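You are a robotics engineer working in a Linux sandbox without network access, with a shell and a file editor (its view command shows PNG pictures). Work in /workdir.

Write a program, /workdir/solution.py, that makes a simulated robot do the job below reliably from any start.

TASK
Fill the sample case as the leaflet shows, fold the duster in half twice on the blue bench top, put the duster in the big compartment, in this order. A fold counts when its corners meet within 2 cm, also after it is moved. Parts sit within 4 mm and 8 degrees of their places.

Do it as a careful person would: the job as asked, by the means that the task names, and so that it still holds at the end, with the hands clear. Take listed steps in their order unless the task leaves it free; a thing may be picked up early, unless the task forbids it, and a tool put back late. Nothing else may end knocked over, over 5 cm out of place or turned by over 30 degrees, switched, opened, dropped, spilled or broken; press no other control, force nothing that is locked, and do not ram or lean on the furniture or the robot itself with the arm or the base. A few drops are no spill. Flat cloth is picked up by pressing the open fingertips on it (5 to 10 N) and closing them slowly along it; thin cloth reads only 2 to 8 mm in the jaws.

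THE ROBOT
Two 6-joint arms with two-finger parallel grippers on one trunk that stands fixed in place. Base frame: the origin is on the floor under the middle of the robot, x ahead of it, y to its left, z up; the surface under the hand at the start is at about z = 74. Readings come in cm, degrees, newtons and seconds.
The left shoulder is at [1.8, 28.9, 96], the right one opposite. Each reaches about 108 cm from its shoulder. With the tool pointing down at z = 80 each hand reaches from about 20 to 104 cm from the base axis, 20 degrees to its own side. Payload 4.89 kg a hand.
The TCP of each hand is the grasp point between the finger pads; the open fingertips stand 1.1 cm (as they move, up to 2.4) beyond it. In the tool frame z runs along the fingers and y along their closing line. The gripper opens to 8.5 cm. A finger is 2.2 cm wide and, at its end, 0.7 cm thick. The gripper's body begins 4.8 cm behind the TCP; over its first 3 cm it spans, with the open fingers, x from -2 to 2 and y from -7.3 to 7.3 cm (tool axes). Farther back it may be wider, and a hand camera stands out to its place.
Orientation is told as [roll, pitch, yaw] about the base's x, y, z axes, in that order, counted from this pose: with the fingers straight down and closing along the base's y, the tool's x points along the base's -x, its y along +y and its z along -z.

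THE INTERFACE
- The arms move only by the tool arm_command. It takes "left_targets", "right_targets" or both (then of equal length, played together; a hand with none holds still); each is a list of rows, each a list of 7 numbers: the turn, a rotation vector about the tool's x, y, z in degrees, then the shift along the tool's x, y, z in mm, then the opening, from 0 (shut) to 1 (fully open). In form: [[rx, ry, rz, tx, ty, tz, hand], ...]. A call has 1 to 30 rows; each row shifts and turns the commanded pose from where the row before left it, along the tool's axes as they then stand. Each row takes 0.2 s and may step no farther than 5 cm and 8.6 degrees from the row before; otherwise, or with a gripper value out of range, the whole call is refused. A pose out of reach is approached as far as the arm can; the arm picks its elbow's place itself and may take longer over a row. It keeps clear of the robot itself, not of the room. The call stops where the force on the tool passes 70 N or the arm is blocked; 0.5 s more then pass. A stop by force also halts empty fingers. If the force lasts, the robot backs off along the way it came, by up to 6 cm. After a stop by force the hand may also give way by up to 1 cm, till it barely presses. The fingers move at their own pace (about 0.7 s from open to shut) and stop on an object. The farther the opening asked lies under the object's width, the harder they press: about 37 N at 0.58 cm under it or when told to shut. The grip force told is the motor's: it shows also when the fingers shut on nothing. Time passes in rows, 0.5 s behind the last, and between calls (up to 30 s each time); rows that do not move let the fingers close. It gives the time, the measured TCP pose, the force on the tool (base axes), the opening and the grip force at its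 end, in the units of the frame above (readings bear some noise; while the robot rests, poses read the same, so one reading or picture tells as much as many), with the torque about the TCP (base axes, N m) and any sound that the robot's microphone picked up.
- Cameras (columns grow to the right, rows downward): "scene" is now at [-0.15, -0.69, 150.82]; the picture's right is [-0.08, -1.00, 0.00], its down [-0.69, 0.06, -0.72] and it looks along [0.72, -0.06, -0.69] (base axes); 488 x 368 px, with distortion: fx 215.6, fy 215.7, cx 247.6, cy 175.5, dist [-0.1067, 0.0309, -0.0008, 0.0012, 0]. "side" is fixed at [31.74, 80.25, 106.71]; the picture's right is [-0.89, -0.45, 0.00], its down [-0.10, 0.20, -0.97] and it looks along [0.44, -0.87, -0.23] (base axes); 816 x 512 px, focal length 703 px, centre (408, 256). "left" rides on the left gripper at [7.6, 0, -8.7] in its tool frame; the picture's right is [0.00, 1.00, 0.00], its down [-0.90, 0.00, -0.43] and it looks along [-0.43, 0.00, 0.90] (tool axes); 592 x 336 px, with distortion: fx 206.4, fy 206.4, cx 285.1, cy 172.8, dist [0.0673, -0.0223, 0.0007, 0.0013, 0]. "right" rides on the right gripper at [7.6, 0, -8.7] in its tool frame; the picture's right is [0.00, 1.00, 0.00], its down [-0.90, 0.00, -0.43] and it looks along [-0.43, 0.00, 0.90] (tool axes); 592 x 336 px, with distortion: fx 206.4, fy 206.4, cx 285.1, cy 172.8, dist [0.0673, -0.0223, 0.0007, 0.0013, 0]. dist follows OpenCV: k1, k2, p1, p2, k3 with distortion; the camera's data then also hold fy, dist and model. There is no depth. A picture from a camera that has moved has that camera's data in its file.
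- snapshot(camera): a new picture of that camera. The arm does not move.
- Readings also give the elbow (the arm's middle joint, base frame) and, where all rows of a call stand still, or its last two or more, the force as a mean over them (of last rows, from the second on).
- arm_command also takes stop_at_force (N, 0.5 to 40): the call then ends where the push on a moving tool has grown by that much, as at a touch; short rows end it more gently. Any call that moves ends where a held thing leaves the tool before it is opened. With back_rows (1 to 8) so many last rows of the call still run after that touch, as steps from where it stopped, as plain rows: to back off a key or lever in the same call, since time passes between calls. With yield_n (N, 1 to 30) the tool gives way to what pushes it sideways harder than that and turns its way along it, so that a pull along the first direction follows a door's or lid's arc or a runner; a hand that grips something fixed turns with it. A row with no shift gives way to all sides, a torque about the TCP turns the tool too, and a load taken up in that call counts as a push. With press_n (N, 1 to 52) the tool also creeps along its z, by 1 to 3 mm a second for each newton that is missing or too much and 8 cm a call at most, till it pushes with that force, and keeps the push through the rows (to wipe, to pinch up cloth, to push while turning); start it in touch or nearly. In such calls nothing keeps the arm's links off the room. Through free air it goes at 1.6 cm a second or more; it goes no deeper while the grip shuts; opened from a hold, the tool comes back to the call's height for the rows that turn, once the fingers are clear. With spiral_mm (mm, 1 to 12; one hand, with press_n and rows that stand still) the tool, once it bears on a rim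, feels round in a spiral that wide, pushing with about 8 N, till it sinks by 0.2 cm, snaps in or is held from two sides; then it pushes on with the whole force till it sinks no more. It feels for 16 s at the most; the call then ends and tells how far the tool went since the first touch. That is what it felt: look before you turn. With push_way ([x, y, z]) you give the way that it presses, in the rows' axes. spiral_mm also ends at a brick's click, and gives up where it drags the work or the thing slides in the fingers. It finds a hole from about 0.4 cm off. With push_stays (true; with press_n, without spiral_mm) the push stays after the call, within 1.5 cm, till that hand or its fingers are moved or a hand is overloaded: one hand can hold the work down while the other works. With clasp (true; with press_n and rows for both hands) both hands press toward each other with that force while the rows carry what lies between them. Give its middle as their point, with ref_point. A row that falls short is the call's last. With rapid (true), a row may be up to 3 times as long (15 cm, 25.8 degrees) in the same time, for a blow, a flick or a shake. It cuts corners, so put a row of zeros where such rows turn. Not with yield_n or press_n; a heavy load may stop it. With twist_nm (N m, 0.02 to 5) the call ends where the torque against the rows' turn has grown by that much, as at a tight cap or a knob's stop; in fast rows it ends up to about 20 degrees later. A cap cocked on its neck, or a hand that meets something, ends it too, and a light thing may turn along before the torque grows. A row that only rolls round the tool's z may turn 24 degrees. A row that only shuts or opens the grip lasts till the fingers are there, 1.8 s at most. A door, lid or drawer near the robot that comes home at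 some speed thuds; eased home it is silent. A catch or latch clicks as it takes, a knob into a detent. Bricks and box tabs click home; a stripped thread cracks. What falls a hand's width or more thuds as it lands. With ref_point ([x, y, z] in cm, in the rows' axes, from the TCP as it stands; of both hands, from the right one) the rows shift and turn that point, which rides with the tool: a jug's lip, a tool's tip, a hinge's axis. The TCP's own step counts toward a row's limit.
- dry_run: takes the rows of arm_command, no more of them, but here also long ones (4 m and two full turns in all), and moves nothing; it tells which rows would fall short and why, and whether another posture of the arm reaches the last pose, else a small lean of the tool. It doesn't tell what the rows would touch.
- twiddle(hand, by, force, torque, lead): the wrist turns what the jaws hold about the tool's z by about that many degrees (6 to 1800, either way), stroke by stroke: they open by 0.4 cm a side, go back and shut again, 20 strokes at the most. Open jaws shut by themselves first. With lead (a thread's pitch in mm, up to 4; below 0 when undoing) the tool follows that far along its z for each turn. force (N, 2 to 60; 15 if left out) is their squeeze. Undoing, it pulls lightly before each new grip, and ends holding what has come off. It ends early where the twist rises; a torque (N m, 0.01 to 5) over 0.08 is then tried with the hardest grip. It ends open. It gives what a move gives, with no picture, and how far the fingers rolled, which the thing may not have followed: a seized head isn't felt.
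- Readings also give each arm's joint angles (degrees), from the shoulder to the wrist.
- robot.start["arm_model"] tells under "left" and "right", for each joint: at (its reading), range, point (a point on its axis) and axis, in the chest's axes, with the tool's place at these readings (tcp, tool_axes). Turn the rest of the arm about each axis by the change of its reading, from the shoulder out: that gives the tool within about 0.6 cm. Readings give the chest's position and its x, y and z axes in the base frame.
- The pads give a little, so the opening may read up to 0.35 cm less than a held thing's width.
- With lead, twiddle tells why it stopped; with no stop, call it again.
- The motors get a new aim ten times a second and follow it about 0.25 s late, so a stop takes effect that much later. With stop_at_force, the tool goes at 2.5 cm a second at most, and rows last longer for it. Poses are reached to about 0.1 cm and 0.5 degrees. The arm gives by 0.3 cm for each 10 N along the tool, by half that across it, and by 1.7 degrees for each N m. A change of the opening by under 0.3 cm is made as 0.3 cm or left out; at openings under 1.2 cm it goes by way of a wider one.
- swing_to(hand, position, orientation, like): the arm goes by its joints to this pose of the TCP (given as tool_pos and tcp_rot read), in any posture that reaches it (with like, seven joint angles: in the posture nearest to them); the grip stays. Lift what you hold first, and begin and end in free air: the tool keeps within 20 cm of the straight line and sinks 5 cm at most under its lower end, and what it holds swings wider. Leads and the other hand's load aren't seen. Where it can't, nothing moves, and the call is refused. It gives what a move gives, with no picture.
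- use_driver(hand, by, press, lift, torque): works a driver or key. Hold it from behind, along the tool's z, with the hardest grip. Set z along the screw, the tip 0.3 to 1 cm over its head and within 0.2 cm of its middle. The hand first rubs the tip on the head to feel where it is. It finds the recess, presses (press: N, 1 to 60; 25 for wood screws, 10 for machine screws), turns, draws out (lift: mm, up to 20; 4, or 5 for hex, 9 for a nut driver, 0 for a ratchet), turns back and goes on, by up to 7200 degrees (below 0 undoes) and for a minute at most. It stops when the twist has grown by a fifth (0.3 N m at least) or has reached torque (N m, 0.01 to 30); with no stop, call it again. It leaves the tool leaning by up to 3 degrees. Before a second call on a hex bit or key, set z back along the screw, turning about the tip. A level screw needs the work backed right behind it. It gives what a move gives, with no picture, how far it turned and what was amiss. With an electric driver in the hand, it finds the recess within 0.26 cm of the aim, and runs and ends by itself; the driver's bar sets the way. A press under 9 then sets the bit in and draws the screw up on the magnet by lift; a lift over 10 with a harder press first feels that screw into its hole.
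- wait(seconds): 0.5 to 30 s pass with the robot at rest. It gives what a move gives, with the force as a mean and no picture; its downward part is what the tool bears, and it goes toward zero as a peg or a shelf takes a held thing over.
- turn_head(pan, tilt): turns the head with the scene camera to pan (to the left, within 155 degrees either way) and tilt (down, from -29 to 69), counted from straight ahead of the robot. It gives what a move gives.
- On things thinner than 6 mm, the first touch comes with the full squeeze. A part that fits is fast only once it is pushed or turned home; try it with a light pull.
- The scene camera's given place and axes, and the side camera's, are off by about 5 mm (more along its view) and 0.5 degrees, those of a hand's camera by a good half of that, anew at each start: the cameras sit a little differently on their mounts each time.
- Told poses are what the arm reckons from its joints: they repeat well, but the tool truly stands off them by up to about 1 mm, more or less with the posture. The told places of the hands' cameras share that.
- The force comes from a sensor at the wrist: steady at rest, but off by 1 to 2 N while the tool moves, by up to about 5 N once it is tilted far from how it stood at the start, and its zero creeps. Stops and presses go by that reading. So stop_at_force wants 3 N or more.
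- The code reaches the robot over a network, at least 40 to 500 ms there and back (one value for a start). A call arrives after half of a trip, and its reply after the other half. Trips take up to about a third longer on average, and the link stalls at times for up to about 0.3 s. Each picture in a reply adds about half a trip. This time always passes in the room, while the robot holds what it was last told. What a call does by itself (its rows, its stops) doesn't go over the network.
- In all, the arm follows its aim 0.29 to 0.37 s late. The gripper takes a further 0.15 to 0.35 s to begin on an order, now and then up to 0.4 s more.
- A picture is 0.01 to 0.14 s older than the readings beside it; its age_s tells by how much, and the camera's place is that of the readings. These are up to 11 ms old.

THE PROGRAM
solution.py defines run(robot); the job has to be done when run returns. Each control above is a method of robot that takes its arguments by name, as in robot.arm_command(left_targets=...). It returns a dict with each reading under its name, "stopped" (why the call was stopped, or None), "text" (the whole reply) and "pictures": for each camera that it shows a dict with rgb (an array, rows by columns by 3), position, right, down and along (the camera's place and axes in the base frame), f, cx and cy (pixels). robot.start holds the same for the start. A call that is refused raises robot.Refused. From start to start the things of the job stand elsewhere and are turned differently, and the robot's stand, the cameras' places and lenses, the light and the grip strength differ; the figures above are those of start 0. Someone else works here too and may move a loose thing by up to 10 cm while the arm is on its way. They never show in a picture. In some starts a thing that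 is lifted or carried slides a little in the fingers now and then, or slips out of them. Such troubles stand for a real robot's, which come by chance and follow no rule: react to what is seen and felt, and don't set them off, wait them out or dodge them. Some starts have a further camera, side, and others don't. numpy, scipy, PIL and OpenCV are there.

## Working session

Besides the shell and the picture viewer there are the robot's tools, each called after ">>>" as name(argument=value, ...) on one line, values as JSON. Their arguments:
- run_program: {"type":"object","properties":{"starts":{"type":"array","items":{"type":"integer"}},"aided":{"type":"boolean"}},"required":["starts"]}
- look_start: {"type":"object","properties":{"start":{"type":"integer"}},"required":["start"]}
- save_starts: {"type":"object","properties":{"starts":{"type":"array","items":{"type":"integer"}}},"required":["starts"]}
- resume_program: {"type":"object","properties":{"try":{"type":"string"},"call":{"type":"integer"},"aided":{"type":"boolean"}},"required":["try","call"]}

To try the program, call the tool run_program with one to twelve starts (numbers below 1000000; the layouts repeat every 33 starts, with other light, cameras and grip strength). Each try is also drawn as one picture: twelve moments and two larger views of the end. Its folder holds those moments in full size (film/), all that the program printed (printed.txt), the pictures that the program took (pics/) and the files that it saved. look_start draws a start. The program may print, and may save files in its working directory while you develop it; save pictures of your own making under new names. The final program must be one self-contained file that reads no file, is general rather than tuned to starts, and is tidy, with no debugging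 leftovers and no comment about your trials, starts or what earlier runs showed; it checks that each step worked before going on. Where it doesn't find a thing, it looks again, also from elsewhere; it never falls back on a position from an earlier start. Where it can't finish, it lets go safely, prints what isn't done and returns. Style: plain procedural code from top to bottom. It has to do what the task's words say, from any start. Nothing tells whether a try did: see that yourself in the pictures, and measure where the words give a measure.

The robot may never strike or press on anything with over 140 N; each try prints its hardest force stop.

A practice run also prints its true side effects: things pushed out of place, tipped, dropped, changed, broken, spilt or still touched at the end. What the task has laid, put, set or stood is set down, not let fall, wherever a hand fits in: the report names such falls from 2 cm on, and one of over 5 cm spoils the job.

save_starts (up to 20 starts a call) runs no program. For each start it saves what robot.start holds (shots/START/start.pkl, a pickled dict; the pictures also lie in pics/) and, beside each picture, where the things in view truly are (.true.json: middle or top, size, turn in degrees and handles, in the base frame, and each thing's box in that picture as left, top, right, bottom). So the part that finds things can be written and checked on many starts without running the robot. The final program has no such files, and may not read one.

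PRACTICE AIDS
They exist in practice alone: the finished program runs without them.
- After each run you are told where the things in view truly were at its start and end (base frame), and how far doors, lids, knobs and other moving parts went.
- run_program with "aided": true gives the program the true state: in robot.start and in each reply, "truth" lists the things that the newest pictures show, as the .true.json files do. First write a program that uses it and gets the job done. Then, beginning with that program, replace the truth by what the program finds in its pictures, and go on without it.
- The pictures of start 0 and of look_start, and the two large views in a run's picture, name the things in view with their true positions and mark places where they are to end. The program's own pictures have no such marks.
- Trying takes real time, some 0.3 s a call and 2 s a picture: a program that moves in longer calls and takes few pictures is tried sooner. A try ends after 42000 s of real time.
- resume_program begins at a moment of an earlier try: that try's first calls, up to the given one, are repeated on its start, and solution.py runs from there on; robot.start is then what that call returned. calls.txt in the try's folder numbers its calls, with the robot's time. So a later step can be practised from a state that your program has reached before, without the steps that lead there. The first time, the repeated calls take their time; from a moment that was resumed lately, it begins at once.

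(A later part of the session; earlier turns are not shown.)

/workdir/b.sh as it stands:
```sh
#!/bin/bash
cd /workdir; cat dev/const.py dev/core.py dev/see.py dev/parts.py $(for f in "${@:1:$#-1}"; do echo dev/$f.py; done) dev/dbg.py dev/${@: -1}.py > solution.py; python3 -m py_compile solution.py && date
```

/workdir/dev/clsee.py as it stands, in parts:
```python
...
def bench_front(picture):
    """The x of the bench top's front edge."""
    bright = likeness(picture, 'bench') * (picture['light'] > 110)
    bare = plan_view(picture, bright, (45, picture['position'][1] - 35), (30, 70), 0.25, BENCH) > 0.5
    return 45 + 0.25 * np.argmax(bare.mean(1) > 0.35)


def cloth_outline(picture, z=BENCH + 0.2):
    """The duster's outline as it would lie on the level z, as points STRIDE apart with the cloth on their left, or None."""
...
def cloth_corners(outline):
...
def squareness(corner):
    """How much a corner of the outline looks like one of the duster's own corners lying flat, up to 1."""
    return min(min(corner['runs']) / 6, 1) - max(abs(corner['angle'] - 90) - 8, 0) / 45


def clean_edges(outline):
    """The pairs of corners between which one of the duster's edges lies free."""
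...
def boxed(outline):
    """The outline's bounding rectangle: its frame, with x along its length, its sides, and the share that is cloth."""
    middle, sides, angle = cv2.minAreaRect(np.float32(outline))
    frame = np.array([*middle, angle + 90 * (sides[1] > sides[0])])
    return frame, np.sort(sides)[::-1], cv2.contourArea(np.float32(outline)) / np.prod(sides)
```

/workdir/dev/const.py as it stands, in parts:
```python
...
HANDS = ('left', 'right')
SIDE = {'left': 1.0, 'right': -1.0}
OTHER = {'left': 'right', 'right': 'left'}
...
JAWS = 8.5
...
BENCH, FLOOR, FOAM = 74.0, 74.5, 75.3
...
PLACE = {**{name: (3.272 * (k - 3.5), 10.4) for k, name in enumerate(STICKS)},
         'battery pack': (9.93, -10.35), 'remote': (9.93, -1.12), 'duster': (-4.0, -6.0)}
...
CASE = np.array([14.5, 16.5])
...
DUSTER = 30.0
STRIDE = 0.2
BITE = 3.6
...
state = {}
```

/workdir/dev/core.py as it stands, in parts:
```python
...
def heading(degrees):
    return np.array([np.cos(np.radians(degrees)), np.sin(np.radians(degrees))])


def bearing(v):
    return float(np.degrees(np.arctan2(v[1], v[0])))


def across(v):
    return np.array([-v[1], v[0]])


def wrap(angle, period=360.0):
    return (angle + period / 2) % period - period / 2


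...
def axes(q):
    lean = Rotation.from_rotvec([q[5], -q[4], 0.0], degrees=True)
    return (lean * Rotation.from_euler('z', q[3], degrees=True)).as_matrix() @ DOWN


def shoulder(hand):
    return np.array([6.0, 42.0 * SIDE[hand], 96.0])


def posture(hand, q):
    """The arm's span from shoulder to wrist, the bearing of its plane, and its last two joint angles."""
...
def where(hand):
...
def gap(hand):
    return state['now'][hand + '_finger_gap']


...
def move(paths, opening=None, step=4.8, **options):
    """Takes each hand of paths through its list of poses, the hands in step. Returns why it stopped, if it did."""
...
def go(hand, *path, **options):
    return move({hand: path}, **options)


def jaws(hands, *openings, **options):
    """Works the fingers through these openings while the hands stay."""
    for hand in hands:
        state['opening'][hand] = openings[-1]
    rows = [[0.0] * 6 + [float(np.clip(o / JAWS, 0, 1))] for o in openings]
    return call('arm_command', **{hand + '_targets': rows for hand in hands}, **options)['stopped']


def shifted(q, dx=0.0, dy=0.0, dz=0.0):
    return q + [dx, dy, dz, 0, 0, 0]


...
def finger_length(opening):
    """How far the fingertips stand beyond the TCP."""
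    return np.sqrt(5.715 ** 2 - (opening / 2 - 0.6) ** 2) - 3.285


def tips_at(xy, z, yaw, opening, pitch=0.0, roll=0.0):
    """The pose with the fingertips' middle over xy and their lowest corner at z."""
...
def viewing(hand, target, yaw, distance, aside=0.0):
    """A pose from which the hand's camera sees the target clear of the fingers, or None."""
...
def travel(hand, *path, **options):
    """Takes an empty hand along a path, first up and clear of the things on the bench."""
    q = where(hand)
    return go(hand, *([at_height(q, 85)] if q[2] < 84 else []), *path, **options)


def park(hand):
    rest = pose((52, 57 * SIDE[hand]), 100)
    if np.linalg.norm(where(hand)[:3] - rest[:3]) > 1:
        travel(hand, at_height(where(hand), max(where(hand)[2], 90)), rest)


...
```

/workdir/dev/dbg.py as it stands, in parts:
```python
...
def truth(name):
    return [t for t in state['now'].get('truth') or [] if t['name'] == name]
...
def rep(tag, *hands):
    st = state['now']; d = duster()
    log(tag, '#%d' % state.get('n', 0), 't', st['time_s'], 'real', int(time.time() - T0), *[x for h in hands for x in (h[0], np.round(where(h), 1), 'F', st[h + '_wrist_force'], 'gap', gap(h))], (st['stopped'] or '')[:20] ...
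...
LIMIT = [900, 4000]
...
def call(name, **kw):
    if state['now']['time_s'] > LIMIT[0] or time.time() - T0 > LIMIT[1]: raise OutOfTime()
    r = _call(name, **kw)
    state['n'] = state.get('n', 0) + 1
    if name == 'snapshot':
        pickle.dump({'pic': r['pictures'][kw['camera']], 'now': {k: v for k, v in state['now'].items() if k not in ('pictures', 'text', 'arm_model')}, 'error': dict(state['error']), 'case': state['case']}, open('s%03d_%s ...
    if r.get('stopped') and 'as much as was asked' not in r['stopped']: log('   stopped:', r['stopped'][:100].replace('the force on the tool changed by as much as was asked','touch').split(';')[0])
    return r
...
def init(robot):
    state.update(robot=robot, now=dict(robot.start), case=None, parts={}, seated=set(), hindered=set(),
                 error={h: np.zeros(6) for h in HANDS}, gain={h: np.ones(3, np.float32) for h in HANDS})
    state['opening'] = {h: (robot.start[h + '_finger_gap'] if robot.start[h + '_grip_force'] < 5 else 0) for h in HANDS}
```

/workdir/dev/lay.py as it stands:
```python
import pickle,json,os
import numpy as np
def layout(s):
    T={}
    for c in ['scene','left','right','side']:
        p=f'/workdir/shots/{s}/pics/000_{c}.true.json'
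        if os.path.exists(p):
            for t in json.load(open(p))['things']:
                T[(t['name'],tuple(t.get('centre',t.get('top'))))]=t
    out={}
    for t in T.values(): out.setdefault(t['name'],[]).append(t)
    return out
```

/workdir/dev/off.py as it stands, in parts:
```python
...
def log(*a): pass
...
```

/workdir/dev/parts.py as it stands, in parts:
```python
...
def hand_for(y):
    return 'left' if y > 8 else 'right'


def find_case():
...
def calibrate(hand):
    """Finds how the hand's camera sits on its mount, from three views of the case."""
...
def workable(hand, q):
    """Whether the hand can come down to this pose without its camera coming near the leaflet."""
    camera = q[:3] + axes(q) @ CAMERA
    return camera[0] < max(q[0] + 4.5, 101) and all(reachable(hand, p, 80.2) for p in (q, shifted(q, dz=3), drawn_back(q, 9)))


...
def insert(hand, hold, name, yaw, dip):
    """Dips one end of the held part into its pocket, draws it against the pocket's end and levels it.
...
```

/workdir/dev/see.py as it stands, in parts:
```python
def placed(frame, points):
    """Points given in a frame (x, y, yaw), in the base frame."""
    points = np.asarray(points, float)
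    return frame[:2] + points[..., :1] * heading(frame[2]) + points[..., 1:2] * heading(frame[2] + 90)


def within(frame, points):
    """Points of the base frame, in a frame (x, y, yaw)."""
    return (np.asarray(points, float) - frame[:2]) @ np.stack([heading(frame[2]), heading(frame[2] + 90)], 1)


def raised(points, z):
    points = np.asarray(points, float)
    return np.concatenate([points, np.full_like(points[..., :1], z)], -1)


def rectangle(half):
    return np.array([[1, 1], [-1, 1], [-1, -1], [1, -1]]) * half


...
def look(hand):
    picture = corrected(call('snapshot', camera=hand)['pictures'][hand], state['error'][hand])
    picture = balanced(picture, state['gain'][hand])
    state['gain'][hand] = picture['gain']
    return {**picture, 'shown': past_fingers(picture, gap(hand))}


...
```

View /workdir/start0/pics/000_scene.png

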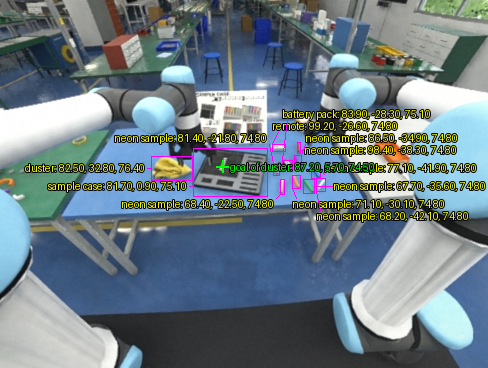

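View /workdir/start0/pics/000_side.png

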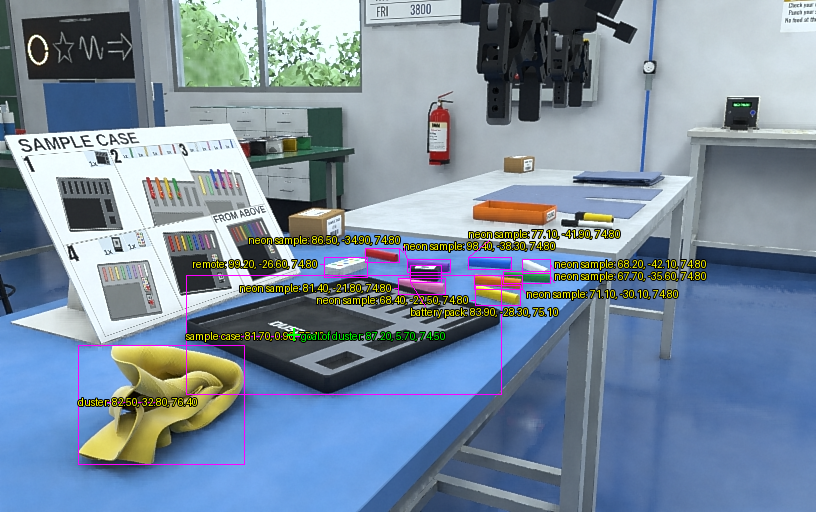

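View /workdir/tmp/a.png

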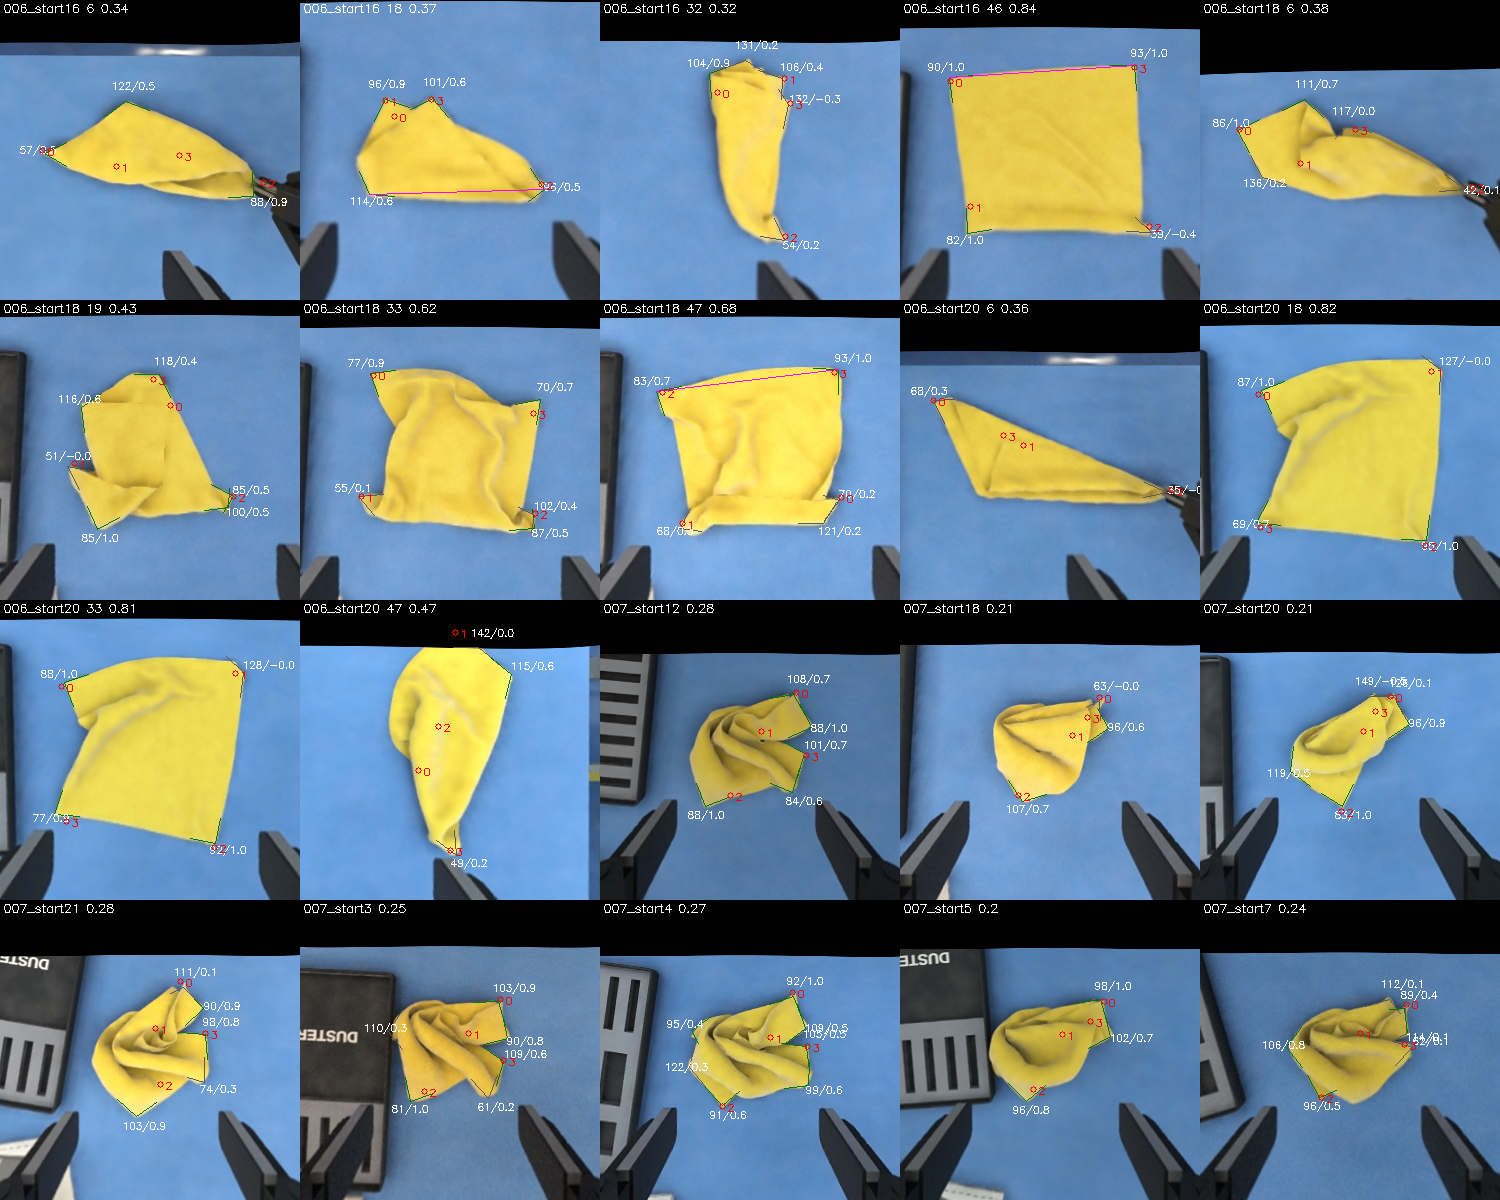

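```bash
cd /workdir; cat dev/e4.py; cat runs/006_start16/log.txt | cut -c1-330; python3 - <<'E'
import sys; sys.path.insert(0,'dev')
from lay import layout
import numpy as np
for s in range(33):
    L=layout(s)
    c=[t for t in L['sample case'] if t['centre'][0]>60][0]; d=L['duster'][0]
    a=np.radians(c['yaw']); ext=14.5*abs(np.sin(a))+16.5*abs(np.cos(a))
    b=[k for k in L if 'bench' in k]
    bt=[t for k in b for t in L[k] if 'top' in t and abs(t['top'][1])<40]
    print(s,c['centre'][:2],c['yaw'],'L %.0f R %.0f'%(c['centre'][1]+ext,-(c['centre'][1]-ext)),'duster',d['centre'][:2],[t['top'][:2] for t in bt][:1])
E
```

```text
def boundary_dist(pic, pts):
    m = plan_view(pic, cloth_mask(pic['rgb']), (50, -50), (70, 130), 0.2, 74.4) > 127
    d = cv2.distanceTransform(m.astype(np.uint8), cv2.DIST_L2, 5) * 0.2
    out=[]
    for p in pts:
        i,j=int((p[0]-50)/0.2),int((p[1]+50)/0.2)
        yy,xx=np.mgrid[-15:16,-15:16]; disc=(yy**2+xx**2<=225)
        w=m[max(i-15,0):i+16,max(j-15,0):j+16]
        fill=(w*disc).sum()/disc.sum() if w.shape==disc.shape else 1
        c=unit([(w*disc*yy).sum(),(w*disc*xx).sum()]) if w.shape==disc.shape else np.array([1.,0])
        out.append((fill,c))
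    return out

def spread(inw, xf, yc):
    a, b = where('left'), where('right')
    d = min(np.linalg.norm(a[:2] - b[:2]), 24)
    def hold(h, x, half, z):
        yaw = -90 * SIDE[h] + inw[h]
        return pose((x, yc + half * SIDE[h]), z, yaw, (15, -15 * SIDE[h]))
    move({h: [shifted(where(h), dz=8), hold(h, xf + 6, d / 2, 108)] for h in HANDS}); rep('lifted', *HANDS)
    move({h: [hold(h, xf + 6, 21, 108)] for h in HANDS}, step=1.0, stop_at_force=3); rep('stretched', *HANDS)
    half = (where('left')[1] - where('right')[1]) / 2 - 0.4
    log('half', half)
    snapshot('scene'); snapshot('left')
    move({h: [hold(h, xf + 6, half, 103), hold(h, xf + 22, half, 86), hold(h, xf + 33, half, 77.3)] for h in HANDS}, step=3); rep('laid', *HANDS)
    jaws(HANDS, 3.5)
    move({h: [shifted(where(h), dz=8, dy=3 * SIDE[h])] for h in HANDS})
    park('right')
    return overview('left', (xf + 20, yc))

def run(robot):
    init(robot)
    case = truth('sample case')[0]; xf = truth('blue bench top')[0]['top'][0] - 38
    a = np.radians(case['yaw']); yin = case['centre'][1] + abs(14.5 * np.sin(a)) + abs(16.5 * np.cos(a)) + 4
    yc = state['yc'] = max(yin + 18, 5)
    c = tcorners()[:, :2]; cen = np.array(duster()['centre'])[:2]
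    u = unit(cen - c[2])
    q = pinch_pose('left', c[2] + 2.2 * u, u)
    pinch('left', q)
    inw = {'left': 0 if heading(q[3]) @ u > 0 else 180}
    yaw = -110 + inw['left']
    go('left', shifted(q, dz=18), pose((xf + 10, yc - 16), 119, yaw), pose((xf + 10, yc - 16), 113, yaw))
    go('left', pose((xf + 18, yc + 8), 88, yaw), pose((xf + 22, yc + 22), 78, yaw), step=3); rep('kite', 'left')
    pic = overview('right', (xf + 16, yc - 8), 100)
    c = tcorners()[:, :2]; bd = boundary_dist(pic, c); log(bd)
    k = 1 if bd[1][0] < bd[3][0] else 3
    u = bd[k][1]
    q = pinch_pose('right', c[k] + 2.2 * u, u)
    pinch('right', q); inw['right'] = 0 if heading(q[3]) @ u > 0 else 180
    for it in range(3):
        pic = spread(inw, xf, yc)
        if duster()['lies_open'] > 0.95 or it == 2: break
        c = tcorners()[:, :2]; bd = boundary_dist(pic, c); log(bd)
        k = min(range(4), key=lambda k: bd[k][0] + bd[(k + 1) % 4][0] + 0.004 * (c[k, 0] + c[(k + 1) % 4, 0]))
        pair = sorted([k, (k + 1) % 4], key=lambda i: -c[i, 1])
        for h, i in zip(HANDS, pair):
            u = bd[i][1]; q = pinch_pose(h, c[i] + 2.2 * u, u)
            pinch(h, q); inw[h] = 0 if heading(q[3]) @ u > 0 else 180
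pinch #2 t 10.9 real 121 l [86.7, 15.8, 76.7, -0.2, 0.1, -0.2] F [0.9, -0.2, 6.7] gap 0.33  ([[72.6, 21.6, 76.4], [78.9, 19.2, 74.1], [89.3, 15.9, 74.8], [75.5, 19.1, 77.3]], 0.2, 79.4)
kite #4 t 19.0 real 239 l [78.0, 37.9, 77.8, 70.0, -0.3, -0.3] F [0.7, 0.1, -0.2] gap 0.27  ([[73.3, 5.0, 74.9], [75.9, 16.7, 74.1], [78.5, 40.3, 74.8], [74.2, 26.9, 74.1]], 0.34, 77.4)
view #6 t 22.5 real 289 r [72.0, 8.0, 99.9, -0.1, -0.0, -0.1] F [-0.3, -0.4, -0.3] gap 8.52  ([[73.4, 5.0, 74.9], [75.9, 16.8, 74.1], [78.5, 40.3, 74.8], [74.2, 27.0, 74.1]], 0.34, 77.4)
[(np.float64(0.10437235543018336), array([0.19390768, 0.98101978])), (np.float64(0.9534555712270804), array([-0.97813561,  0.20796809])), (np.float64(0.14527503526093088), array([ 0.05575954, -0.99844423])), (np.float64(1.0), array([0., 0.]))]
pinch #8 t 32.3 real 472 r [73.8, 17.3, 76.8, -11.8, 0.3, 0.4] F [1.4, -0.8, 7.1] gap 0.36  ([[72.6, 7.1, 75.8], [76.1, 17.4, 74.1], [78.5, 40.3, 74.9], [74.1, 26.9, 74.1]], 0.3, 76.7)
lifted #9 t 35.8 real 520 l [61.9, 26.4, 107.9, 89.9, 15.0, -14.9] F [0.5, 0.0, -1.0] gap 0.27 r [62.0, 5.7, 107.7, -90.4, 14.5, 14.7] F [1.0, 0.2, -0.5] gap 0.27  ([[56.4, 9.0, 96.2], [56.9, 8.9, 94.8], [62.3, 28.3, 104.8], [60.1, 13.4, 92.3]], 0.18, 107.7)
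   stopped: stopped in row 4 (right hand): the force on the tool changed by as much as was asked; the commanded pose now lies on the row's line, as far along as t
stretched #10 t 37.9 real 548 l [61.9, 29.1, 107.9, 89.9, 15.0, -14.9] F [0.7, -1.2, -0.7] gap 0.27 r [62.0, 3.2, 107.8, -90.2, 14.9, 14.6] F [0.7, 1.1, -0.4] gap 0.27 stopped in row 4 (ri ([[60.1, 8.3, 95.0], [60.6, 5.7, 94.0], [62.3, 30.8, 104.8], [59.7, 13.1, 93.6]], 0.16, 107.7)
half 12.54
laid #13 t 41.9 real 608 l [89.0, 28.6, 77.4, 89.9, 14.9, -14.9] F [0.1, -0.5, -0.1] gap 0.27 r [89.0, 3.6, 77.4, -89.7, 15.0, 15.1] F [0.1, 0.2, 1.0] gap 0.27  ([[78.8, 8.4, 74.1], [76.2, 6.6, 74.1], [89.3, 30.5, 74.6], [75.5, 14.0, 74.7]], 0.33, 77.8)
view #18 t 51.0 real 661 l [76.0, 16.0, 103.9, 0.3, 0.3, 0.1] F [0.7, 0.5, -0.4] gap 8.52  ([[77.7, 9.0, 74.1], [75.2, 7.5, 74.1], [88.6, 32.5, 74.1], [75.0, 14.8, 74.6]], 0.37, 77.5)
[(np.float64(0.8251057827926658), array([0.9983239 , 0.05787385])), (np.float64(0.2820874471086037), array([0.88824194, 0.45937594])), (np.float64(0.3032440056417489), array([ 0.14941483, -0.9887746 ])), (np.float64(0.31029619181946405), array([ 0.99772908, -0.06735493]))]
pinch #20 t 57.5 real 710 l [88.9, 30.4, 76.6, -81.5, 0.3, 0.0] F [0.8, -0.2, 6.6] gap 0.27  ([[77.7, 9.0, 74.1], [75.0, 8.1, 74.1], [88.3, 33.2, 74.6], [75.2, 15.6, 74.8]], 0.35, 77.5)
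pinch #22 t 68.3 real 854 r [77.1, 8.6, 76.6, 27.5, 0.1, 0.2] F [0.5, -1.0, 6.8] gap 0.0  ([[77.7, 9.9, 74.0], [74.9, 10.1, 74.1], [88.3, 33.2, 74.6], [75.1, 15.7, 74.2]], 0.33, 77.7)
lifted #23 t 71.2 real 890 l [62.2, 28.0, 107.8, -90.1, 14.5, -14.9] F [1.1, -0.3, -1.0] gap 0.27 r [62.1, 4.1, 107.7, 90.0, 15.0, 14.7] F [0.8, 0.4, 0.1] gap 0.0  ([[66.6, 19.8, 74.1], [62.4, 26.3, 81.4], [62.5, 30.2, 105.0], [61.2, 29.9, 86.4]], 0.09, 107.0)
stretched #24 t 75.6 real 937 l [62.0, 37.0, 108.0, -90.1, 14.9, -14.9] F [1.0, -0.2, -1.2] gap 0.27 r [61.9, -4.9, 108.0, 89.9, 15.0, 15.2] F [0.4, 0.3, 0.1] gap 0.0  ([[67.2, 27.3, 74.1], [63.9, 37.5, 81.9], [62.4, 39.3, 105.3], [63.3, 40.8, 87.0]], 0.1, 107.3)
half 20.58
laid #27 t 79.6 real 992 l [89.1, 36.6, 77.4, -89.8, 15.1, -15.1] F [0.3, -0.3, -0.3] gap 0.27 r [89.0, -4.6, 77.2, 89.9, 14.9, 14.8] F [0.6, 0.5, 0.6] gap 0.0  ([[67.3, 27.8, 74.1], [65.2, 38.5, 74.1], [89.4, 38.8, 74.7], [69.2, 39.5, 74.2]], 0.31, 76.9)
view #32 t 88.7 real 1044 l [76.0, 16.1, 103.9, 0.1, 0.0, 0.0] F [0.7, 0.4, -1.1] gap 8.52  ([[67.3, 27.8, 74.1], [65.2, 38.5, 74.1], [90.4, 38.7, 74.1], [69.2, 39.5, 74.2]], 0.32, 76.9)
[(np.float64(0.6699576868829337), array([-0.06101928,  0.99813659])), (np.float64(0.22284908321579688), array([ 0.50568544, -0.86271794])), (np.float64(0.13963328631875882), array([-0.38565503, -0.92264305])), (np.float64(0.3018335684062059), array([ 0.20043121, -0.97970778]))]
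pinch #34 t 99.8 real 1176 l [89.6, 36.7, 76.6, 67.1, 0.0, -0.2] F [-0.6, 0.3, 7.1] gap 0.75  ([[67.3, 27.8, 74.1], [66.3, 39.2, 74.1], [90.3, 39.1, 75.1], [70.4, 40.0, 74.3]], 0.32, 76.8)
pinch #36 t 112.0 real 1466 r [66.2, 36.2, 76.6, -74.4, -9.4, 34.0] F [-1.6, -0.7, 7.0] gap 0.21  ([[66.7, 27.6, 74.1], [65.6, 39.1, 74.7], [90.5, 38.9, 74.5], [69.2, 40.2, 74.4]], 0.3, 77.1)
lifted #37 t 117.5 real 1604 l [62.1, 27.6, 107.8, 89.9, 14.6, -14.9] F [0.7, -0.1, -0.8] gap 0.27 r [62.0, 4.4, 107.8, 90.1, 14.9, 14.7] F [1.0, 0.4, -0.2] gap 0.21  ([[62.7, 1.6, 84.0], [62.6, 4.2, 104.4], [62.6, 29.3, 105.2], [59.5, 7.2, 104.2]], 0.21, 107.2)
   stopped: stopped in row 4 (right hand): the force on the tool changed by as much as was asked; the commanded pose now lies on the row's line, as far along as t
stretched #38 t 119.7 real 1653 l [62.1, 30.3, 107.8, 89.9, 14.6, -14.9] F [0.6, -0.7, -0.8] gap 0.27 r [62.0, 1.8, 107.9, 90.0, 14.9, 14.8] F [0.7, 1.0, 0.3] gap 0.21 stopped in row 4 (ri ([[62.3, 1.1, 82.5], [62.6, 2.6, 104.3], [62.6, 32.0, 105.3], [69.9, 29.1, 82.2]], 0.13, 107.3)
half 13.84
laid #41 t 123.7 real 1737 l [89.2, 29.9, 77.5, 90.3, 15.3, -14.7] F [-0.1, -0.5, -0.9] gap 0.27 r [89.1, 2.3, 77.4, 90.0, 15.2, 15.2] F [0.5, 0.4, 0.0] gap 0.21  ([[67.7, 0.1, 74.1], [88.8, 2.9, 74.2], [89.7, 31.6, 74.9], [65.6, 29.6, 74.1]], 0.78, 76.9)
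view #46 t 132.7 real 1801 l [76.0, 16.2, 104.0, -0.1, -0.0, -0.1] F [1.1, 0.4, -0.7] gap 8.49  ([[67.7, 0.1, 74.1], [87.7, 3.3, 74.3], [90.9, 32.0, 74.7], [65.6, 29.6, 74.1]], 0.84, 75.5)
0 [81.7, 0.9] 165.0 L 21 R 19 duster [82.5, 32.8] [[94.0, 10.0]]
1 [77.6, 3.5] 176.0 L 21 R 14 duster [82.9, 30.2] [[94.0, 10.0]]
2 [87.3, -7.3] 86.0 L 8 R 23 duster [81.3, 24.0] [[99.0, 0.0]]
3 [83.3, 12.6] -93.0 L 28 R 3 duster [77.5, 35.8] [[94.0, 20.0]]
4 [79.9, 1.5] 82.0 L 18 R 15 duster [77.2, 32.3] [[94.0, 10.0]]
5 [78.0, 2.9] -86.0 L 19 R 13 duster [83.7, 26.8] [[94.0, 10.0]]
6 [79.7, 0.2] -98.0 L 17 R 16 duster [84.2, 28.3] [[94.0, 10.0]]
7 [80.0, -8.9] 107.0 L 10 R 28 duster [81.5, 26.0] [[94.0, 0.0]]
8 [79.2, -2.4] 7.0 L 16 R 21 duster [79.2, 26.8] [[94.0, 5.0]]
9 [82.2, 0.7] -91.0 L 15 R 14 duster [82.9, 25.2] [[94.0, 5.0]]
10 [86.1, -5.6] -87.0 L 10 R 21 duster [87.9, 20.2] [[99.0, 0.0]]
11 [76.8, 5.5] -90.0 L 20 R 9 duster [77.9, 31.1] [[94.0, 15.0]]
12 [81.0, 3.4] -5.0 L 21 R 14 duster [86.8, 34.9] [[94.0, 10.0]]
13 [83.1, 4.8] -89.0 L 20 R 10 duster [82.2, 26.4] [[94.0, 10.0]]
14 [79.6, 16.0] -91.0 L 31 R -1 duster [82.9, 40.2] [[94.0, 20.0]]
15 [79.5, 2.5] 4.0 L 20 R 15 duster [80.0, 35.2] [[94.0, 10.0]]
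16 [82.3, -21.3] 87.0 L -6 R 37 duster [79.3, 15.8] [[94.0, -10.0]]
17 [82.2, -0.5] 93.0 L 15 R 16 duster [88.6, 32.0] [[99.0, 10.0]]
18 [80.9, -7.4] -93.0 L 8 R 23 duster [81.7, 28.1] [[94.0, 5.0]]
19 [79.8, 4.3] -88.0 L 19 R 11 duster [82.9, 30.2] [[94.0, 10.0]]
20 [80.4, -29.0] -89.0 L -14 R 44 duster [76.4, 4.1] [[94.0, -20.0]]
21 [78.7, 8.3] -100.0 L 25 R 9 duster [87.2, 33.9] [[94.0, 15.0]]
22 [77.4, 7.6] -174.0 L 26 R 10 duster [86.1, 39.0] [[94.0, 15.0]]
23 [82.0, 22.6] 2.0 L 40 R -6 duster [78.8, 54.8] [[94.0, 30.0]]
24 [87.0, 3.2] -98.0 L 20 R 13 duster [87.1, 34.7] [[99.0, 10.0]]
25 [81.0, -5.0] 175.0 L 13 R 23 duster [91.8, 30.0] [[99.0, 5.0]]
26 [82.0, 8.4] -92.0 L 23 R 7 duster [88.3, 32.0] [[99.0, 15.0]]
27 [84.0, 11.2] -84.0 L 27 R 5 duster [87.2, 42.3] [[99.0, 20.0]]
28 [80.6, 9.9] -89.0 L 25 R 5 duster [80.9, 44.0] [[94.0, 20.0]]
29 [79.3, 3.1] -93.0 L 18 R 12 duster [84.6, 37.3] [[94.0, 10.0]]
30 [77.0, 1.8] -2.0 L 19 R 15 duster [86.1, 32.0] [[94.0, 10.0]]
31 [80.8, 11.0] 163.0 L 31 R 9 duster [83.4, 44.2] [[94.0, 20.0]]
32 [82.7, 3.9] -96.0 L 20 R 12 duster [84.6, 28.8] [[94.0, 10.0]]
```

```bash
cd /workdir; ls dev/cloth.py 2>&1; for s in 3 4 5 20 18 7 21; do grep -h -E "^corner|^hang" runs/007_start$s/log.txt | sed -e 's/rel.*tip in tool/tip/' | tr '\n' ' '; echo; done; cat runs/007_start12/calls.txt | cut -c1-160 | head -8
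```

```text
ls: cannot access 'dev/cloth.py': No such file or directory
corner 0 0.21 4 1.5 hang gap 0.28 tip [-0.3, -0.2, 0.5] real 305 
corner 0 0.19 3 1.0 hang gap 0.0 tip [-1.0, 9.1, 44.1] real 225 
corner 0 0.25 4 1.0 hang gap 0.29 tip [-0.6, -0.1, 1.7] real 211 
corner 2 0.14 4 1.5 hang gap 0.21 tip [0.0, 0.0, 1.5] real 298 
corner 0 0.15 3 1.0 hang gap 0.0 tip [-7.0, 5.6, 44.7] real 242 
corner 0 0.18 4 1.0 hang gap 0.0 tip [-7.2, 5.0, 44.3] real 285 
corner 0 0.2 3 1.5 hang gap 0.17 tip [0.9, 0.0, 1.4] real 198 
1 2.3 s arm_command
2 2.7 s snapshot
3 5.7 s arm_command
4 9.5 s arm_command
5 9.9 s snapshot
6 15.9 s arm_command
7 17.3 s wait
8 17.7 s snapshot
```

```bash
cd /workdir; cat > dev/cloth.py <<'E'


# ---------------------------------------------------------------- holding the duster
# The duster is worked beside the case, by an inner hand next to the case and an outer one.
# A grip is the place and the yaw of a hand's fingertips in a frame that rides with the held cloth.

def zone(back, out, turn=0.0):
    """The frame that lies back from the bench's front edge and out from the case's side."""
    side = SIDE[state['outer']]
    return np.array([state['front'] + back, side * (state['margin'] + out), side * turn])


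def choose_zone():
    corners = placed(state['case'], rectangle(CASE))
    extent = {hand: (corners[:, 1] * SIDE[hand]).max() for hand in HANDS}
    outer = 'left' if extent['left'] < extent['right'] + 4 else 'right'
    state.update(outer=outer, inner=OTHER[outer], margin=extent[outer])
    park(OTHER[outer])
    travel(outer, viewing(outer, np.array([62, SIDE[outer] * (extent[outer] + 15), BENCH]), 0, 36))
    state['front'] = bench_front(look(outer))


def look_down(hand, xy, distance=46):
    """The duster's outline as the hand's camera sees it from over this place, or None."""
    views = (viewing(hand, raised(xy[:2], BENCH), 0, far) for far in np.arange(distance, 15, -4))
    q = next((q for q in views if q is not None), None)
    if q is None:
        return None
    travel(hand, q, opening=BITE)
    outline = cloth_outline(look(hand))
    rep('look', hand)
    return outline


def fingertips(hand):
    q = where(hand)
    return q[:3] + finger_length(gap(hand)) * axes(q)[:, 2]


def reaching(hand, xy, height, yaw):
    """The pose with the shut fingertips over xy that leans outward just as far as the arm's reach asks."""
    outward = heading(bearing(xy - shoulder(hand)[:2]) - yaw)
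    for lean in np.arange(0, min(35 + 2 * height, 60), 2.5):
        q = tips_at(xy, BENCH + height, yaw, 0.0, *(lean * outward))
        if posture(hand, q)[0] < 80.2:
            break
    return q


def pinch_pose(hand, edge, inward, bite=BITE, near=0.0, level=BENCH):
    """The pose with one open finger just off the cloth's edge and the other on the cloth, or None."""
    options = [(turn, pitch) for turn in (0, 15, -15, 30, -30) for pitch in range(-35, 36, 5)]
    for turn, pitch in sorted(options, key=lambda option: abs(option[0]) + abs(option[1]) / 2):
        yaw = near + wrap(inward + turn - 90 - near, 180)
        q = tips_at(edge + heading(inward + turn) * bite / 2, level, yaw, bite, pitch)
        if workable(hand, q):
            return q
    return None


def gather(hands, first, last, **options):
    """Takes the jaws slowly from one opening to the other, while the finger that stands on the cloth stays."""
    openings = [first, *np.linspace(first, last, 9), last]
    shifts = [0, 0, 0] + [(first - last) / 16] * 8
    rows = {hand + '_targets': [[0, 0, 0, 0, float(10 * state['cloth side'][hand] * shift), 0, float(opening / JAWS)]
                                for opening, shift in zip(openings, shifts)] for hand in hands}
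    state['opening'].update({hand: last for hand in hands})
    call('arm_command', **rows, **options)


def pinch(hand, edge, inward, bite=BITE, near=0.0):
    """Presses the open fingers down at the cloth's edge and shuts them along it. Returns whether they hold it."""
    q = pinch_pose(hand, edge, inward, bite, near)
    if q is None:
        return False
    state['cloth side'][hand] = np.sign(heading(q[3] + 90) @ heading(inward))
    travel(hand, shifted(q, dz=5), opening=bite)
    go(hand, shifted(q, dz=0.6))
    gather([hand], bite, 0.0, press_n=7, push_way=[float(-v) for v in axes(q)[2]])
    log('   pinch', edge, inward, q)
    rep('pinched', hand)
    return gap(hand) > 0.08


def release(hands, bite=BITE):
    gather(hands, 0.0, bite)
    move({hand: [shifted(where(hand), dz=6)] for hand in hands})
    rep('released', *hands)


def grip_in(frame, hand):
    return np.array([*within(frame, fingertips(hand)[:2]), where(hand)[3] - frame[2]])


def facing(hand, inward):
    """The yaw with which the held cloth leaves the fingers along this bearing, as it did where it lay."""
    return inward - 90 * state['cloth side'][hand]


def bring(grips, *steps, step=3.0):
    """Takes the held cloth through these frames, each with its height over the bench. Returns whether it is still held."""
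    stopped = move({hand: [reaching(hand, placed(frame, grip[:2]), height, frame[2] + grip[2]) for frame, height in steps]
                    for hand, grip in grips.items()}, step=step)
    rep('brought', *grips)
    return not stopped and all(gap(hand) > 0.08 for hand in grips)


def lift(hands, height=4.0):
    move({hand: [shifted(where(hand), dz=height)] for hand in hands}, step=3.0)
    return all(gap(hand) > 0.08 for hand in hands)


def farthest(grips, out, most):
    """How far back from the bench's front edge the hands can lay the held cloth down."""
    return next(back for back in range(most, -1, -1) if back == 0 or all(
        posture(hand, reaching(hand, placed(zone(back, out), grip[:2]), 1.0, grip[2]))[0] < 80.2 for hand, grip in grips.items()))


def put_down():
    """Lowers whatever the hands hold to the bench beside the case, and lets go of it."""
    hands = [hand for hand in HANDS if state['opening'][hand] == 0]
    for hand in hands:
        if gap(hand) < 0.08:
            jaws([hand], BITE)
            park(hand)
    hands = [hand for hand in hands if state['opening'][hand] == 0]
    if hands:
        frame = np.array([*np.mean([fingertips(hand)[:2] for hand in hands], 0), 0.0])
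        height = fingertips(hands[0])[2] - BENCH
        if height > 5:
            grips = {hand: grip_in(frame, hand) for hand in hands}
            goal = zone(farthest(grips, 19 if len(hands) > 1 else 13, 24), 19 if len(hands) > 1 else 13)
            bring(grips, ((frame + goal) / 2, height), (goal, 2.0))
        release(hands)


# ---------------------------------------------------------------- spreading the duster

def tail_of(outline, direction):
    """The corner that sticks out farthest along this bearing."""
    corners = cloth_corners(outline)
    return max(corners, key=lambda corner: corner['tip'] @ heading(direction) + 3 * squareness(corner), default=None)


def turned_to(hand, direction):
    """The grip that closes along this bearing and is nearest to a hand with its camera in front."""
    return np.array([0.0, 0.0, wrap(direction - 90, 180)])


def draw_out(outline):
    """Hangs the duster from any corner and lays it down with its lowest corner free, toward the robot."""
    corners = sorted(cloth_corners(outline), key=lambda corner: corner['tip'][0] / 40 - squareness(corner))
    for corner in corners:
        hand = hand_for(corner['tip'][1] + 8 * SIDE[state['outer']])
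        beside = within(state['case'], corner['tip'])
        if (abs(beside) > CASE + 2.5).any() and pinch_pose(hand, corner['tip'], corner['inward']) is not None:
            park(OTHER[hand])
            if not (pinch(hand, corner['tip'], corner['inward']) and lift([hand])):
                return False
            grips = {hand: np.array([0.0, 0.0, 90 * np.sign(where(hand)[3])])}
            out = 18 if hand == state['outer'] else 11
            back = farthest(grips, out, 34)
            above = np.array([state['front'] + 8, fingertips(hand)[1], 0.0])
            return (bring(grips, (above, 43), (zone(2, out), 43), step=4.5)
                    and bring(grips, (zone(back, out), 44 - back), (zone(back, out), 2.5)))
    return False


def spread(outline, tail):
    """Gets hold of two neighbouring corners, starting from a free one, and lays the duster out by them."""
    inner, outer, side = state['inner'], state['outer'], SIDE[state['outer']]
    way = 1 if tail['runs'][0] > tail['runs'][1] else -1
    before, edge, after = (outline[(tail['index'] + way * int(8.5 / STRIDE) + k) % len(outline)] for k in (-6, 0, 6))
    if not (pinch(outer, edge, bearing(across(after - before))) and lift([outer])):
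        return False
    grips = {outer: np.zeros(3)}
    log('   natural', wrap(facing(outer, -90 * side)))
    if not (bring(grips, (zone(7, 14), 30), (zone(7, 4), 39), step=4.5) and bring(grips, (zone(8, 40), 2.5))):
        return False

    outline = look_down(inner, zone(7, 10), 32)
    tail = None if outline is None else tail_of(outline, -90 * side)
    if tail is None or not (pinch(inner, tail['tip'], tail['inward']) and lift(HANDS)):
        return False
    half = np.linalg.norm(fingertips(outer)[:2] - fingertips(inner)[:2]) / 2
    grips = {inner: np.array([0, -side * half, 0]), outer: np.array([0, side * half, 0])}
    back = farthest(grips, 5 + half, 28)
    if not (bring(grips, (zone(back - 25, 5 + half), 29), step=4.5) and bring(grips, (zone(back, 5 + half), 3.5))):
        return False

    release([outer])
    outline = look_down(outer, zone(12, 22), 36)
    tail = None if outline is None else tail_of(outline, 180)
    if tail is None or not (pinch(outer, tail['tip'], tail['inward'], near=70 * side) and lift(HANDS)):
        return False
    grips = {inner: np.array([0, -side * 12, wrap(facing(inner, 135 * side))]),
             outer: np.array([0, side * 12, wrap(facing(outer, -135 * side))])}
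    back = farthest(grips, 19, 32)
    return (bring(grips, (zone(2, 19), 30), step=4.5)
            and bring(grips, (zone(back, 19), 33 - back), (zone(back, 19), 1.0)))


# ---------------------------------------------------------------- folding the duster

def nearest_corner(outline, xy, radius):
    corners = [] if outline is None else [c for c in cloth_corners(outline) if np.linalg.norm(c['tip'] - xy) < radius]
    return max(corners, key=lambda corner: squareness(corner) - np.linalg.norm(corner['tip'] - xy) / 5, default=None)


def edge_frame(left, right):
    """The frame in the middle of the edge between two tips, its x pointing away from the robot."""
    return np.array([*((left + right) / 2), bearing(left - right) - 90])


def near_edge(outline):
    """The corners, by hand, of a free edge that faces the robot, or None."""
    for left, right in clean_edges(outline):
        corners = {'left': left, 'right': right}
        if abs(wrap(edge_frame(left['tip'], right['tip'])[2])) < 60 and all(
                pinch_pose(hand, corner['tip'], corner['inward']) is not None for hand, corner in corners.items()):
            return corners
    return None


def page_turn(spine, reach, places):
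    """Steps for a held edge that turns about a fold line, for these distances from that line."""
    return [(np.array([*placed(spine, (x, 0)), spine[2]]), 0.8 + (reach - abs(x) + np.sqrt(reach ** 2 - x ** 2)) / 2) for x in places]


def first_fold(corners):
    """Hangs the duster by its near edge, lays half of it down and brings that edge over onto the other."""
    tips = {}
    for hand in (state['outer'], state['inner']):
        corner = nearest_corner(look_down(hand, corners[hand]['tip'], 26), corners[hand]['tip'], 2.0)
        if corner is None or not pinch(hand, corner['tip'], corner['inward']):
            return False
        tips[hand] = corner['tip']
    grips = {hand: grip_in(edge_frame(tips['left'], tips['right']), hand) for hand in HANDS}
    inset = np.mean([grip[0] for grip in grips.values()])
    grips = {hand: grip - (inset, 0, 0) for hand, grip in grips.items()}
    reach = DUSTER / 2 - inset
    log('   grips', inset, *grips.values())
    for _ in range(2):
        if not (lift(HANDS) and bring(grips, (zone(2, 19), 30), step=4.5)
                and bring(grips, (zone(21, 19), reach - 1), *page_turn(zone(20, 19), reach, (-3, -6.5)), step=2.5)):
            return False
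        below = {hand: nearest_corner(cloth_outline(look(hand)), placed(zone(5, 19), (0, SIDE[hand] * DUSTER / 2)), 6) for hand in HANDS}
        rep('below')
        log('   below', *[c and (np.round(c['tip'], 1), round(c['angle']), round(squareness(c), 2)) for c in below.values()])
        if all(corner is not None and abs(corner['angle'] - 90) < 22 for corner in below.values()) and abs(
                np.linalg.norm(below['left']['tip'] - below['right']['tip']) - DUSTER) < 2.0:
            edge = edge_frame(below['left']['tip'], below['right']['tip'])
            spine = np.array([*placed(edge, (DUSTER / 2, 0)), edge[2]])
            steps = page_turn(spine, reach, (2.5 - reach, 0.5 - reach, -reach))
            return bring(grips, *steps[:2], (steps[2][0], 0.6), step=1.5)
    return False


def second_fold(outline, variant):
    """Takes the half duster by the middle of its outer end and turns that end over onto the inner one."""
    hand, side = state['outer'], SIDE[state['outer']]
    middle, sides, _ = boxed(outline)
    middle[2] = 90 * side + wrap(middle[2] - 90 * side, 180)
    bite, sweep, roll = variant
    if not pinch(hand, placed(middle, (sides[0] / 2, 0)), middle[2] + 180, bite):
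        return False
    reach = sides[0] / 2 - bite
    grips = {hand: np.array([0, 0, where(hand)[3] - middle[2]])}
    if not bring(grips, *page_turn(middle, reach, (reach - 1, reach - 4, 3, -2, -5.5)), step=2.0):
        return False
    expected = placed(middle, (-sides[0] / 2, side * sides[1] / 2))
    corner = nearest_corner(cloth_outline(look(hand)), expected, 4)
    rep('below')
    log('   below', expected, corner and corner['tip'])
    if corner is not None:
        middle[:2] += corner['tip'] - expected
    steps = page_turn(middle, reach, (2.5 - reach, 0.5 - reach, -reach))
    if not bring(grips, *steps[:2], (steps[2][0], 1.0), step=1.5):
        return False
    state['cloth side'][hand] *= -1
    gather([hand], 0.0, bite)
    rep('opened', hand)
    if sweep:
        go(hand, shifted(where(hand), *(heading(middle[2]) * -bite), 0.3), step=1.0)
    go(hand, shifted(where(hand), dz=6))
    return True


def stow(outline, variant):
    """Takes the folded duster to the big compartment and lays it in."""
    side = SIDE[state['outer']]
    middle, sides, _ = boxed(outline)
    turns = 90 * np.arange(4)
    sides = sides[::1 if abs(wrap(middle[2], 180)) < 45 else -1]
    middle[2] = wrap(middle[2], 90)
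    point, inward, bite = {'corner': ((-0.5, -0.5 * side), 45 * side, 4.2), 'inner': ((0, -0.5 * side), 90 * side, 4.2),
                           'near': ((-0.5, 0), 0, 4.2), 'outer': ((0, 0.5 * side), -90 * side, 4.2),
                           'centre': ((0, -0.2 * side), 90 * side, 6.0)}[variant]
    edge = placed(middle, sides * point)
    goal = placed(state['case'], PLACE['duster'])
    hand = min(HANDS, key=lambda hand: max(np.linalg.norm(xy - shoulder(hand)[:2]) for xy in (edge, goal)))
    park(OTHER[hand])
    if not pinch(hand, edge, middle[2] + inward, bite):
        return False
    grip = grip_in(middle, hand)
    turn = min(wrap(state['case'][2], 90) + turns - 180, key=lambda turn: abs(wrap(turn - middle[2])))
    goal = np.array([*goal, turn])
    length = 0 if variant == 'centre' else (21.2 if variant == 'corner' else 15) - bite
    start = np.array([*(goal[:2] + heading(turn + inward) * (length + 1.5)), turn])
    height = max(length, 9) + 3.5
    if not (bring({hand: grip}, (middle, 4), (middle, height), (start, height)) and bring({hand: grip}, (start, height - 2), (goal, 1.7), step=2.0)):
        return False
    release([hand], bite)
    return True
E
cat > dev/m2.py <<'E'

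def run(robot):
    init(robot)
    LIMIT[:] = 500, 4800
    state['cloth side'] = {hand: 1 for hand in HANDS}
    s = int(os.getcwd().split('start')[-1])
    k = [2, 4, 6, 7, 8, 9, 10, 16, 17, 18, 20, 25].index(s)
    try:
        find_case()
        for hand in HANDS:
            calibrate(hand)
        outline = cloth_outline0 = None
        choose_zone()
        log('zone', state['outer'], state['margin'], state['front'], [t['top'] for t in truth('blue bench top')])
        state['front'] = 56 if state['front'] < 59 else 61
        outer = state['outer']
        fresh = True
        for attempt in range(9):
            put_down()
            park(state['inner'])
            outline = look_down(outer, zone(22 if fresh else 18, 17))
            corners = near_edge(outline)
            tail = tail_of(outline, 180)
            log('== attempt', attempt, 'area', cv2.contourArea(np.float32(outline)), tail and (tail['tip'], round(tail['angle']), tail['runs']), bool(corners))
            if corners:
                ok = first_fold(corners); log('== first_fold', ok)
                if ok: break
            elif not fresh and tail and 55 < tail['angle'] < 110 and max(tail['runs']) > 9:
                log('== spread', spread(outline, tail))
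            else:
                log('== draw_out', draw_out(outline))
            fresh = False
        else:
            return
        release(HANDS)
        park(state['inner'])
        outline = look_down(outer, zone(12, 19), 34)
        log('== box', *boxed(outline))
        log('== second_fold', second_fold(outline, [(3.6, 0, 0), (3.6, 1, 0), (4.6, 1, 0)][k % 3]), k % 3)
        put_down()
        outline = look_down(outer, zone(12, 12), 28)
        log('== box', *boxed(outline))
        variant = ['corner', 'inner', 'centre', 'near'][k % 4]
        log('== stow', stow(outline, variant), variant)
        hand = hand_for(state['case'][1] + 8)
        park(OTHER[hand])
        look_down(hand, placed(state['case'], PLACE['duster']), 30)
    except OutOfTime:
        log('out of time')
E
./b.sh clsee cloth m2; python3 - <<'E'
exec(open('/workdir/dev/off.py').read()); exec(open('/workdir/dev/cloth.py').read())
for front in (56,61):
  for margin in (-14,8,18,21):
    state.update(outer='left',inner='right',margin=margin,front=front)
    g={'right':np.array([0,-12,45]),'left':np.array([0,12,-45])}
    g2={'right':np.array([0,-16,0]),'left':np.array([0,16,0])}
    def L(h,f,hh,yaw,off=(0,0)):
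        q=reaching(h,placed(f,off),hh,yaw); return '%.0f/%.1f'%(np.linalg.norm(q[4:]),posture(h,q)[0])
    print(front,margin,'S4 far',farthest(g,19,32),'S3 far',farthest(g2,21,28),'cross S1 far',farthest({'right':np.array([0,0,90])},11,34),'own',farthest({'left':np.array([0,0,90])},18,34),
      'cross hang',L('right',zone(2,11),43,90),L('right',zone(2,11),43,-90),'S5 knee',L('right',zone(21,19),11.5,-45,(0,-12.5)),'hang',L('right',zone(2,19),30,-45,(0,-12.5)),'own',L('left',zone(7,4),39,0))
E
```

```text
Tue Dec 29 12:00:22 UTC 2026
56 -14 S4 far 32 S3 far 28 cross S1 far 34 own 34 cross hang 0/71.7 0/71.7 S5 knee 0/69.7 hang 0/61.6 own 0/79.1
56 8 S4 far 32 S3 far 28 cross S1 far 34 own 34 cross hang 10/79.0 10/79.0 S5 knee 2/80.1 hang 0/74.2 own 0/68.6
56 18 S4 far 30 S3 far 28 cross S1 far 26 own 34 cross hang 22/79.6 22/79.6 S5 knee 18/79.6 hang 2/79.9 own 0/65.5
56 21 S4 far 27 S3 far 28 cross S1 far 23 own 34 cross hang 28/79.3 27/79.3 S5 knee 22/79.6 hang 8/79.6 own 0/64.8
61 -14 S4 far 32 S3 far 28 cross S1 far 34 own 34 cross hang 0/74.8 0/74.8 S5 knee 0/74.1 hang 0/65.2 own 5/79.9
61 8 S4 far 32 S3 far 28 cross S1 far 29 own 34 cross hang 15/79.4 15/79.4 S5 knee 13/79.3 hang 0/77.3 own 0/72.2
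61 18 S4 far 25 S3 far 26 cross S1 far 21 own 34 cross hang 27/79.8 28/79.8 S5 knee 28/79.3 hang 10/79.1 own 0/69.2
61 21 S4 far 22 S3 far 24 cross S1 far 18 own 34 cross hang 32/79.6 32/79.6 S5 knee 32/79.5 hang 12/80.0 own 0/68.5
```

```bash
cd /workdir; python3 - <<'E'
s=open('dev/cloth.py').read()
a=s.index("    views = (viewing(hand, raised"); b=s.index("    travel(hand, q, opening=BITE)\n    outline")
s=s[:a]+'''    views = [viewing(hand, raised(xy[:2], BENCH), 0, distance, -SIDE[hand] * aside * distance) for aside in (0, 0.2, 0.4, 0.6)]
    q = min((q for q in views if q is not None), key=lambda q: max(q[4], 5), default=None)
    if q is None:
        return None
'''+s[b:]
s=s.replace('''def turned_to(hand, direction):
    """The grip that closes along this bearing and is nearest to a hand with its camera in front."""
    return np.array([0.0, 0.0, wrap(direction - 90, 180)])


''','')
open('dev/cloth.py','w').write(s)
E
./b.sh clsee cloth m2
cat > dev/fake.py <<'E'
# a crude stand-in robot that only checks the calls' form and replays pictures
import pickle,sys,numpy as np
E
python3 -m pyflakes solution.py 2>/dev/null | head
```

```text
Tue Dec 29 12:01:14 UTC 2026
```

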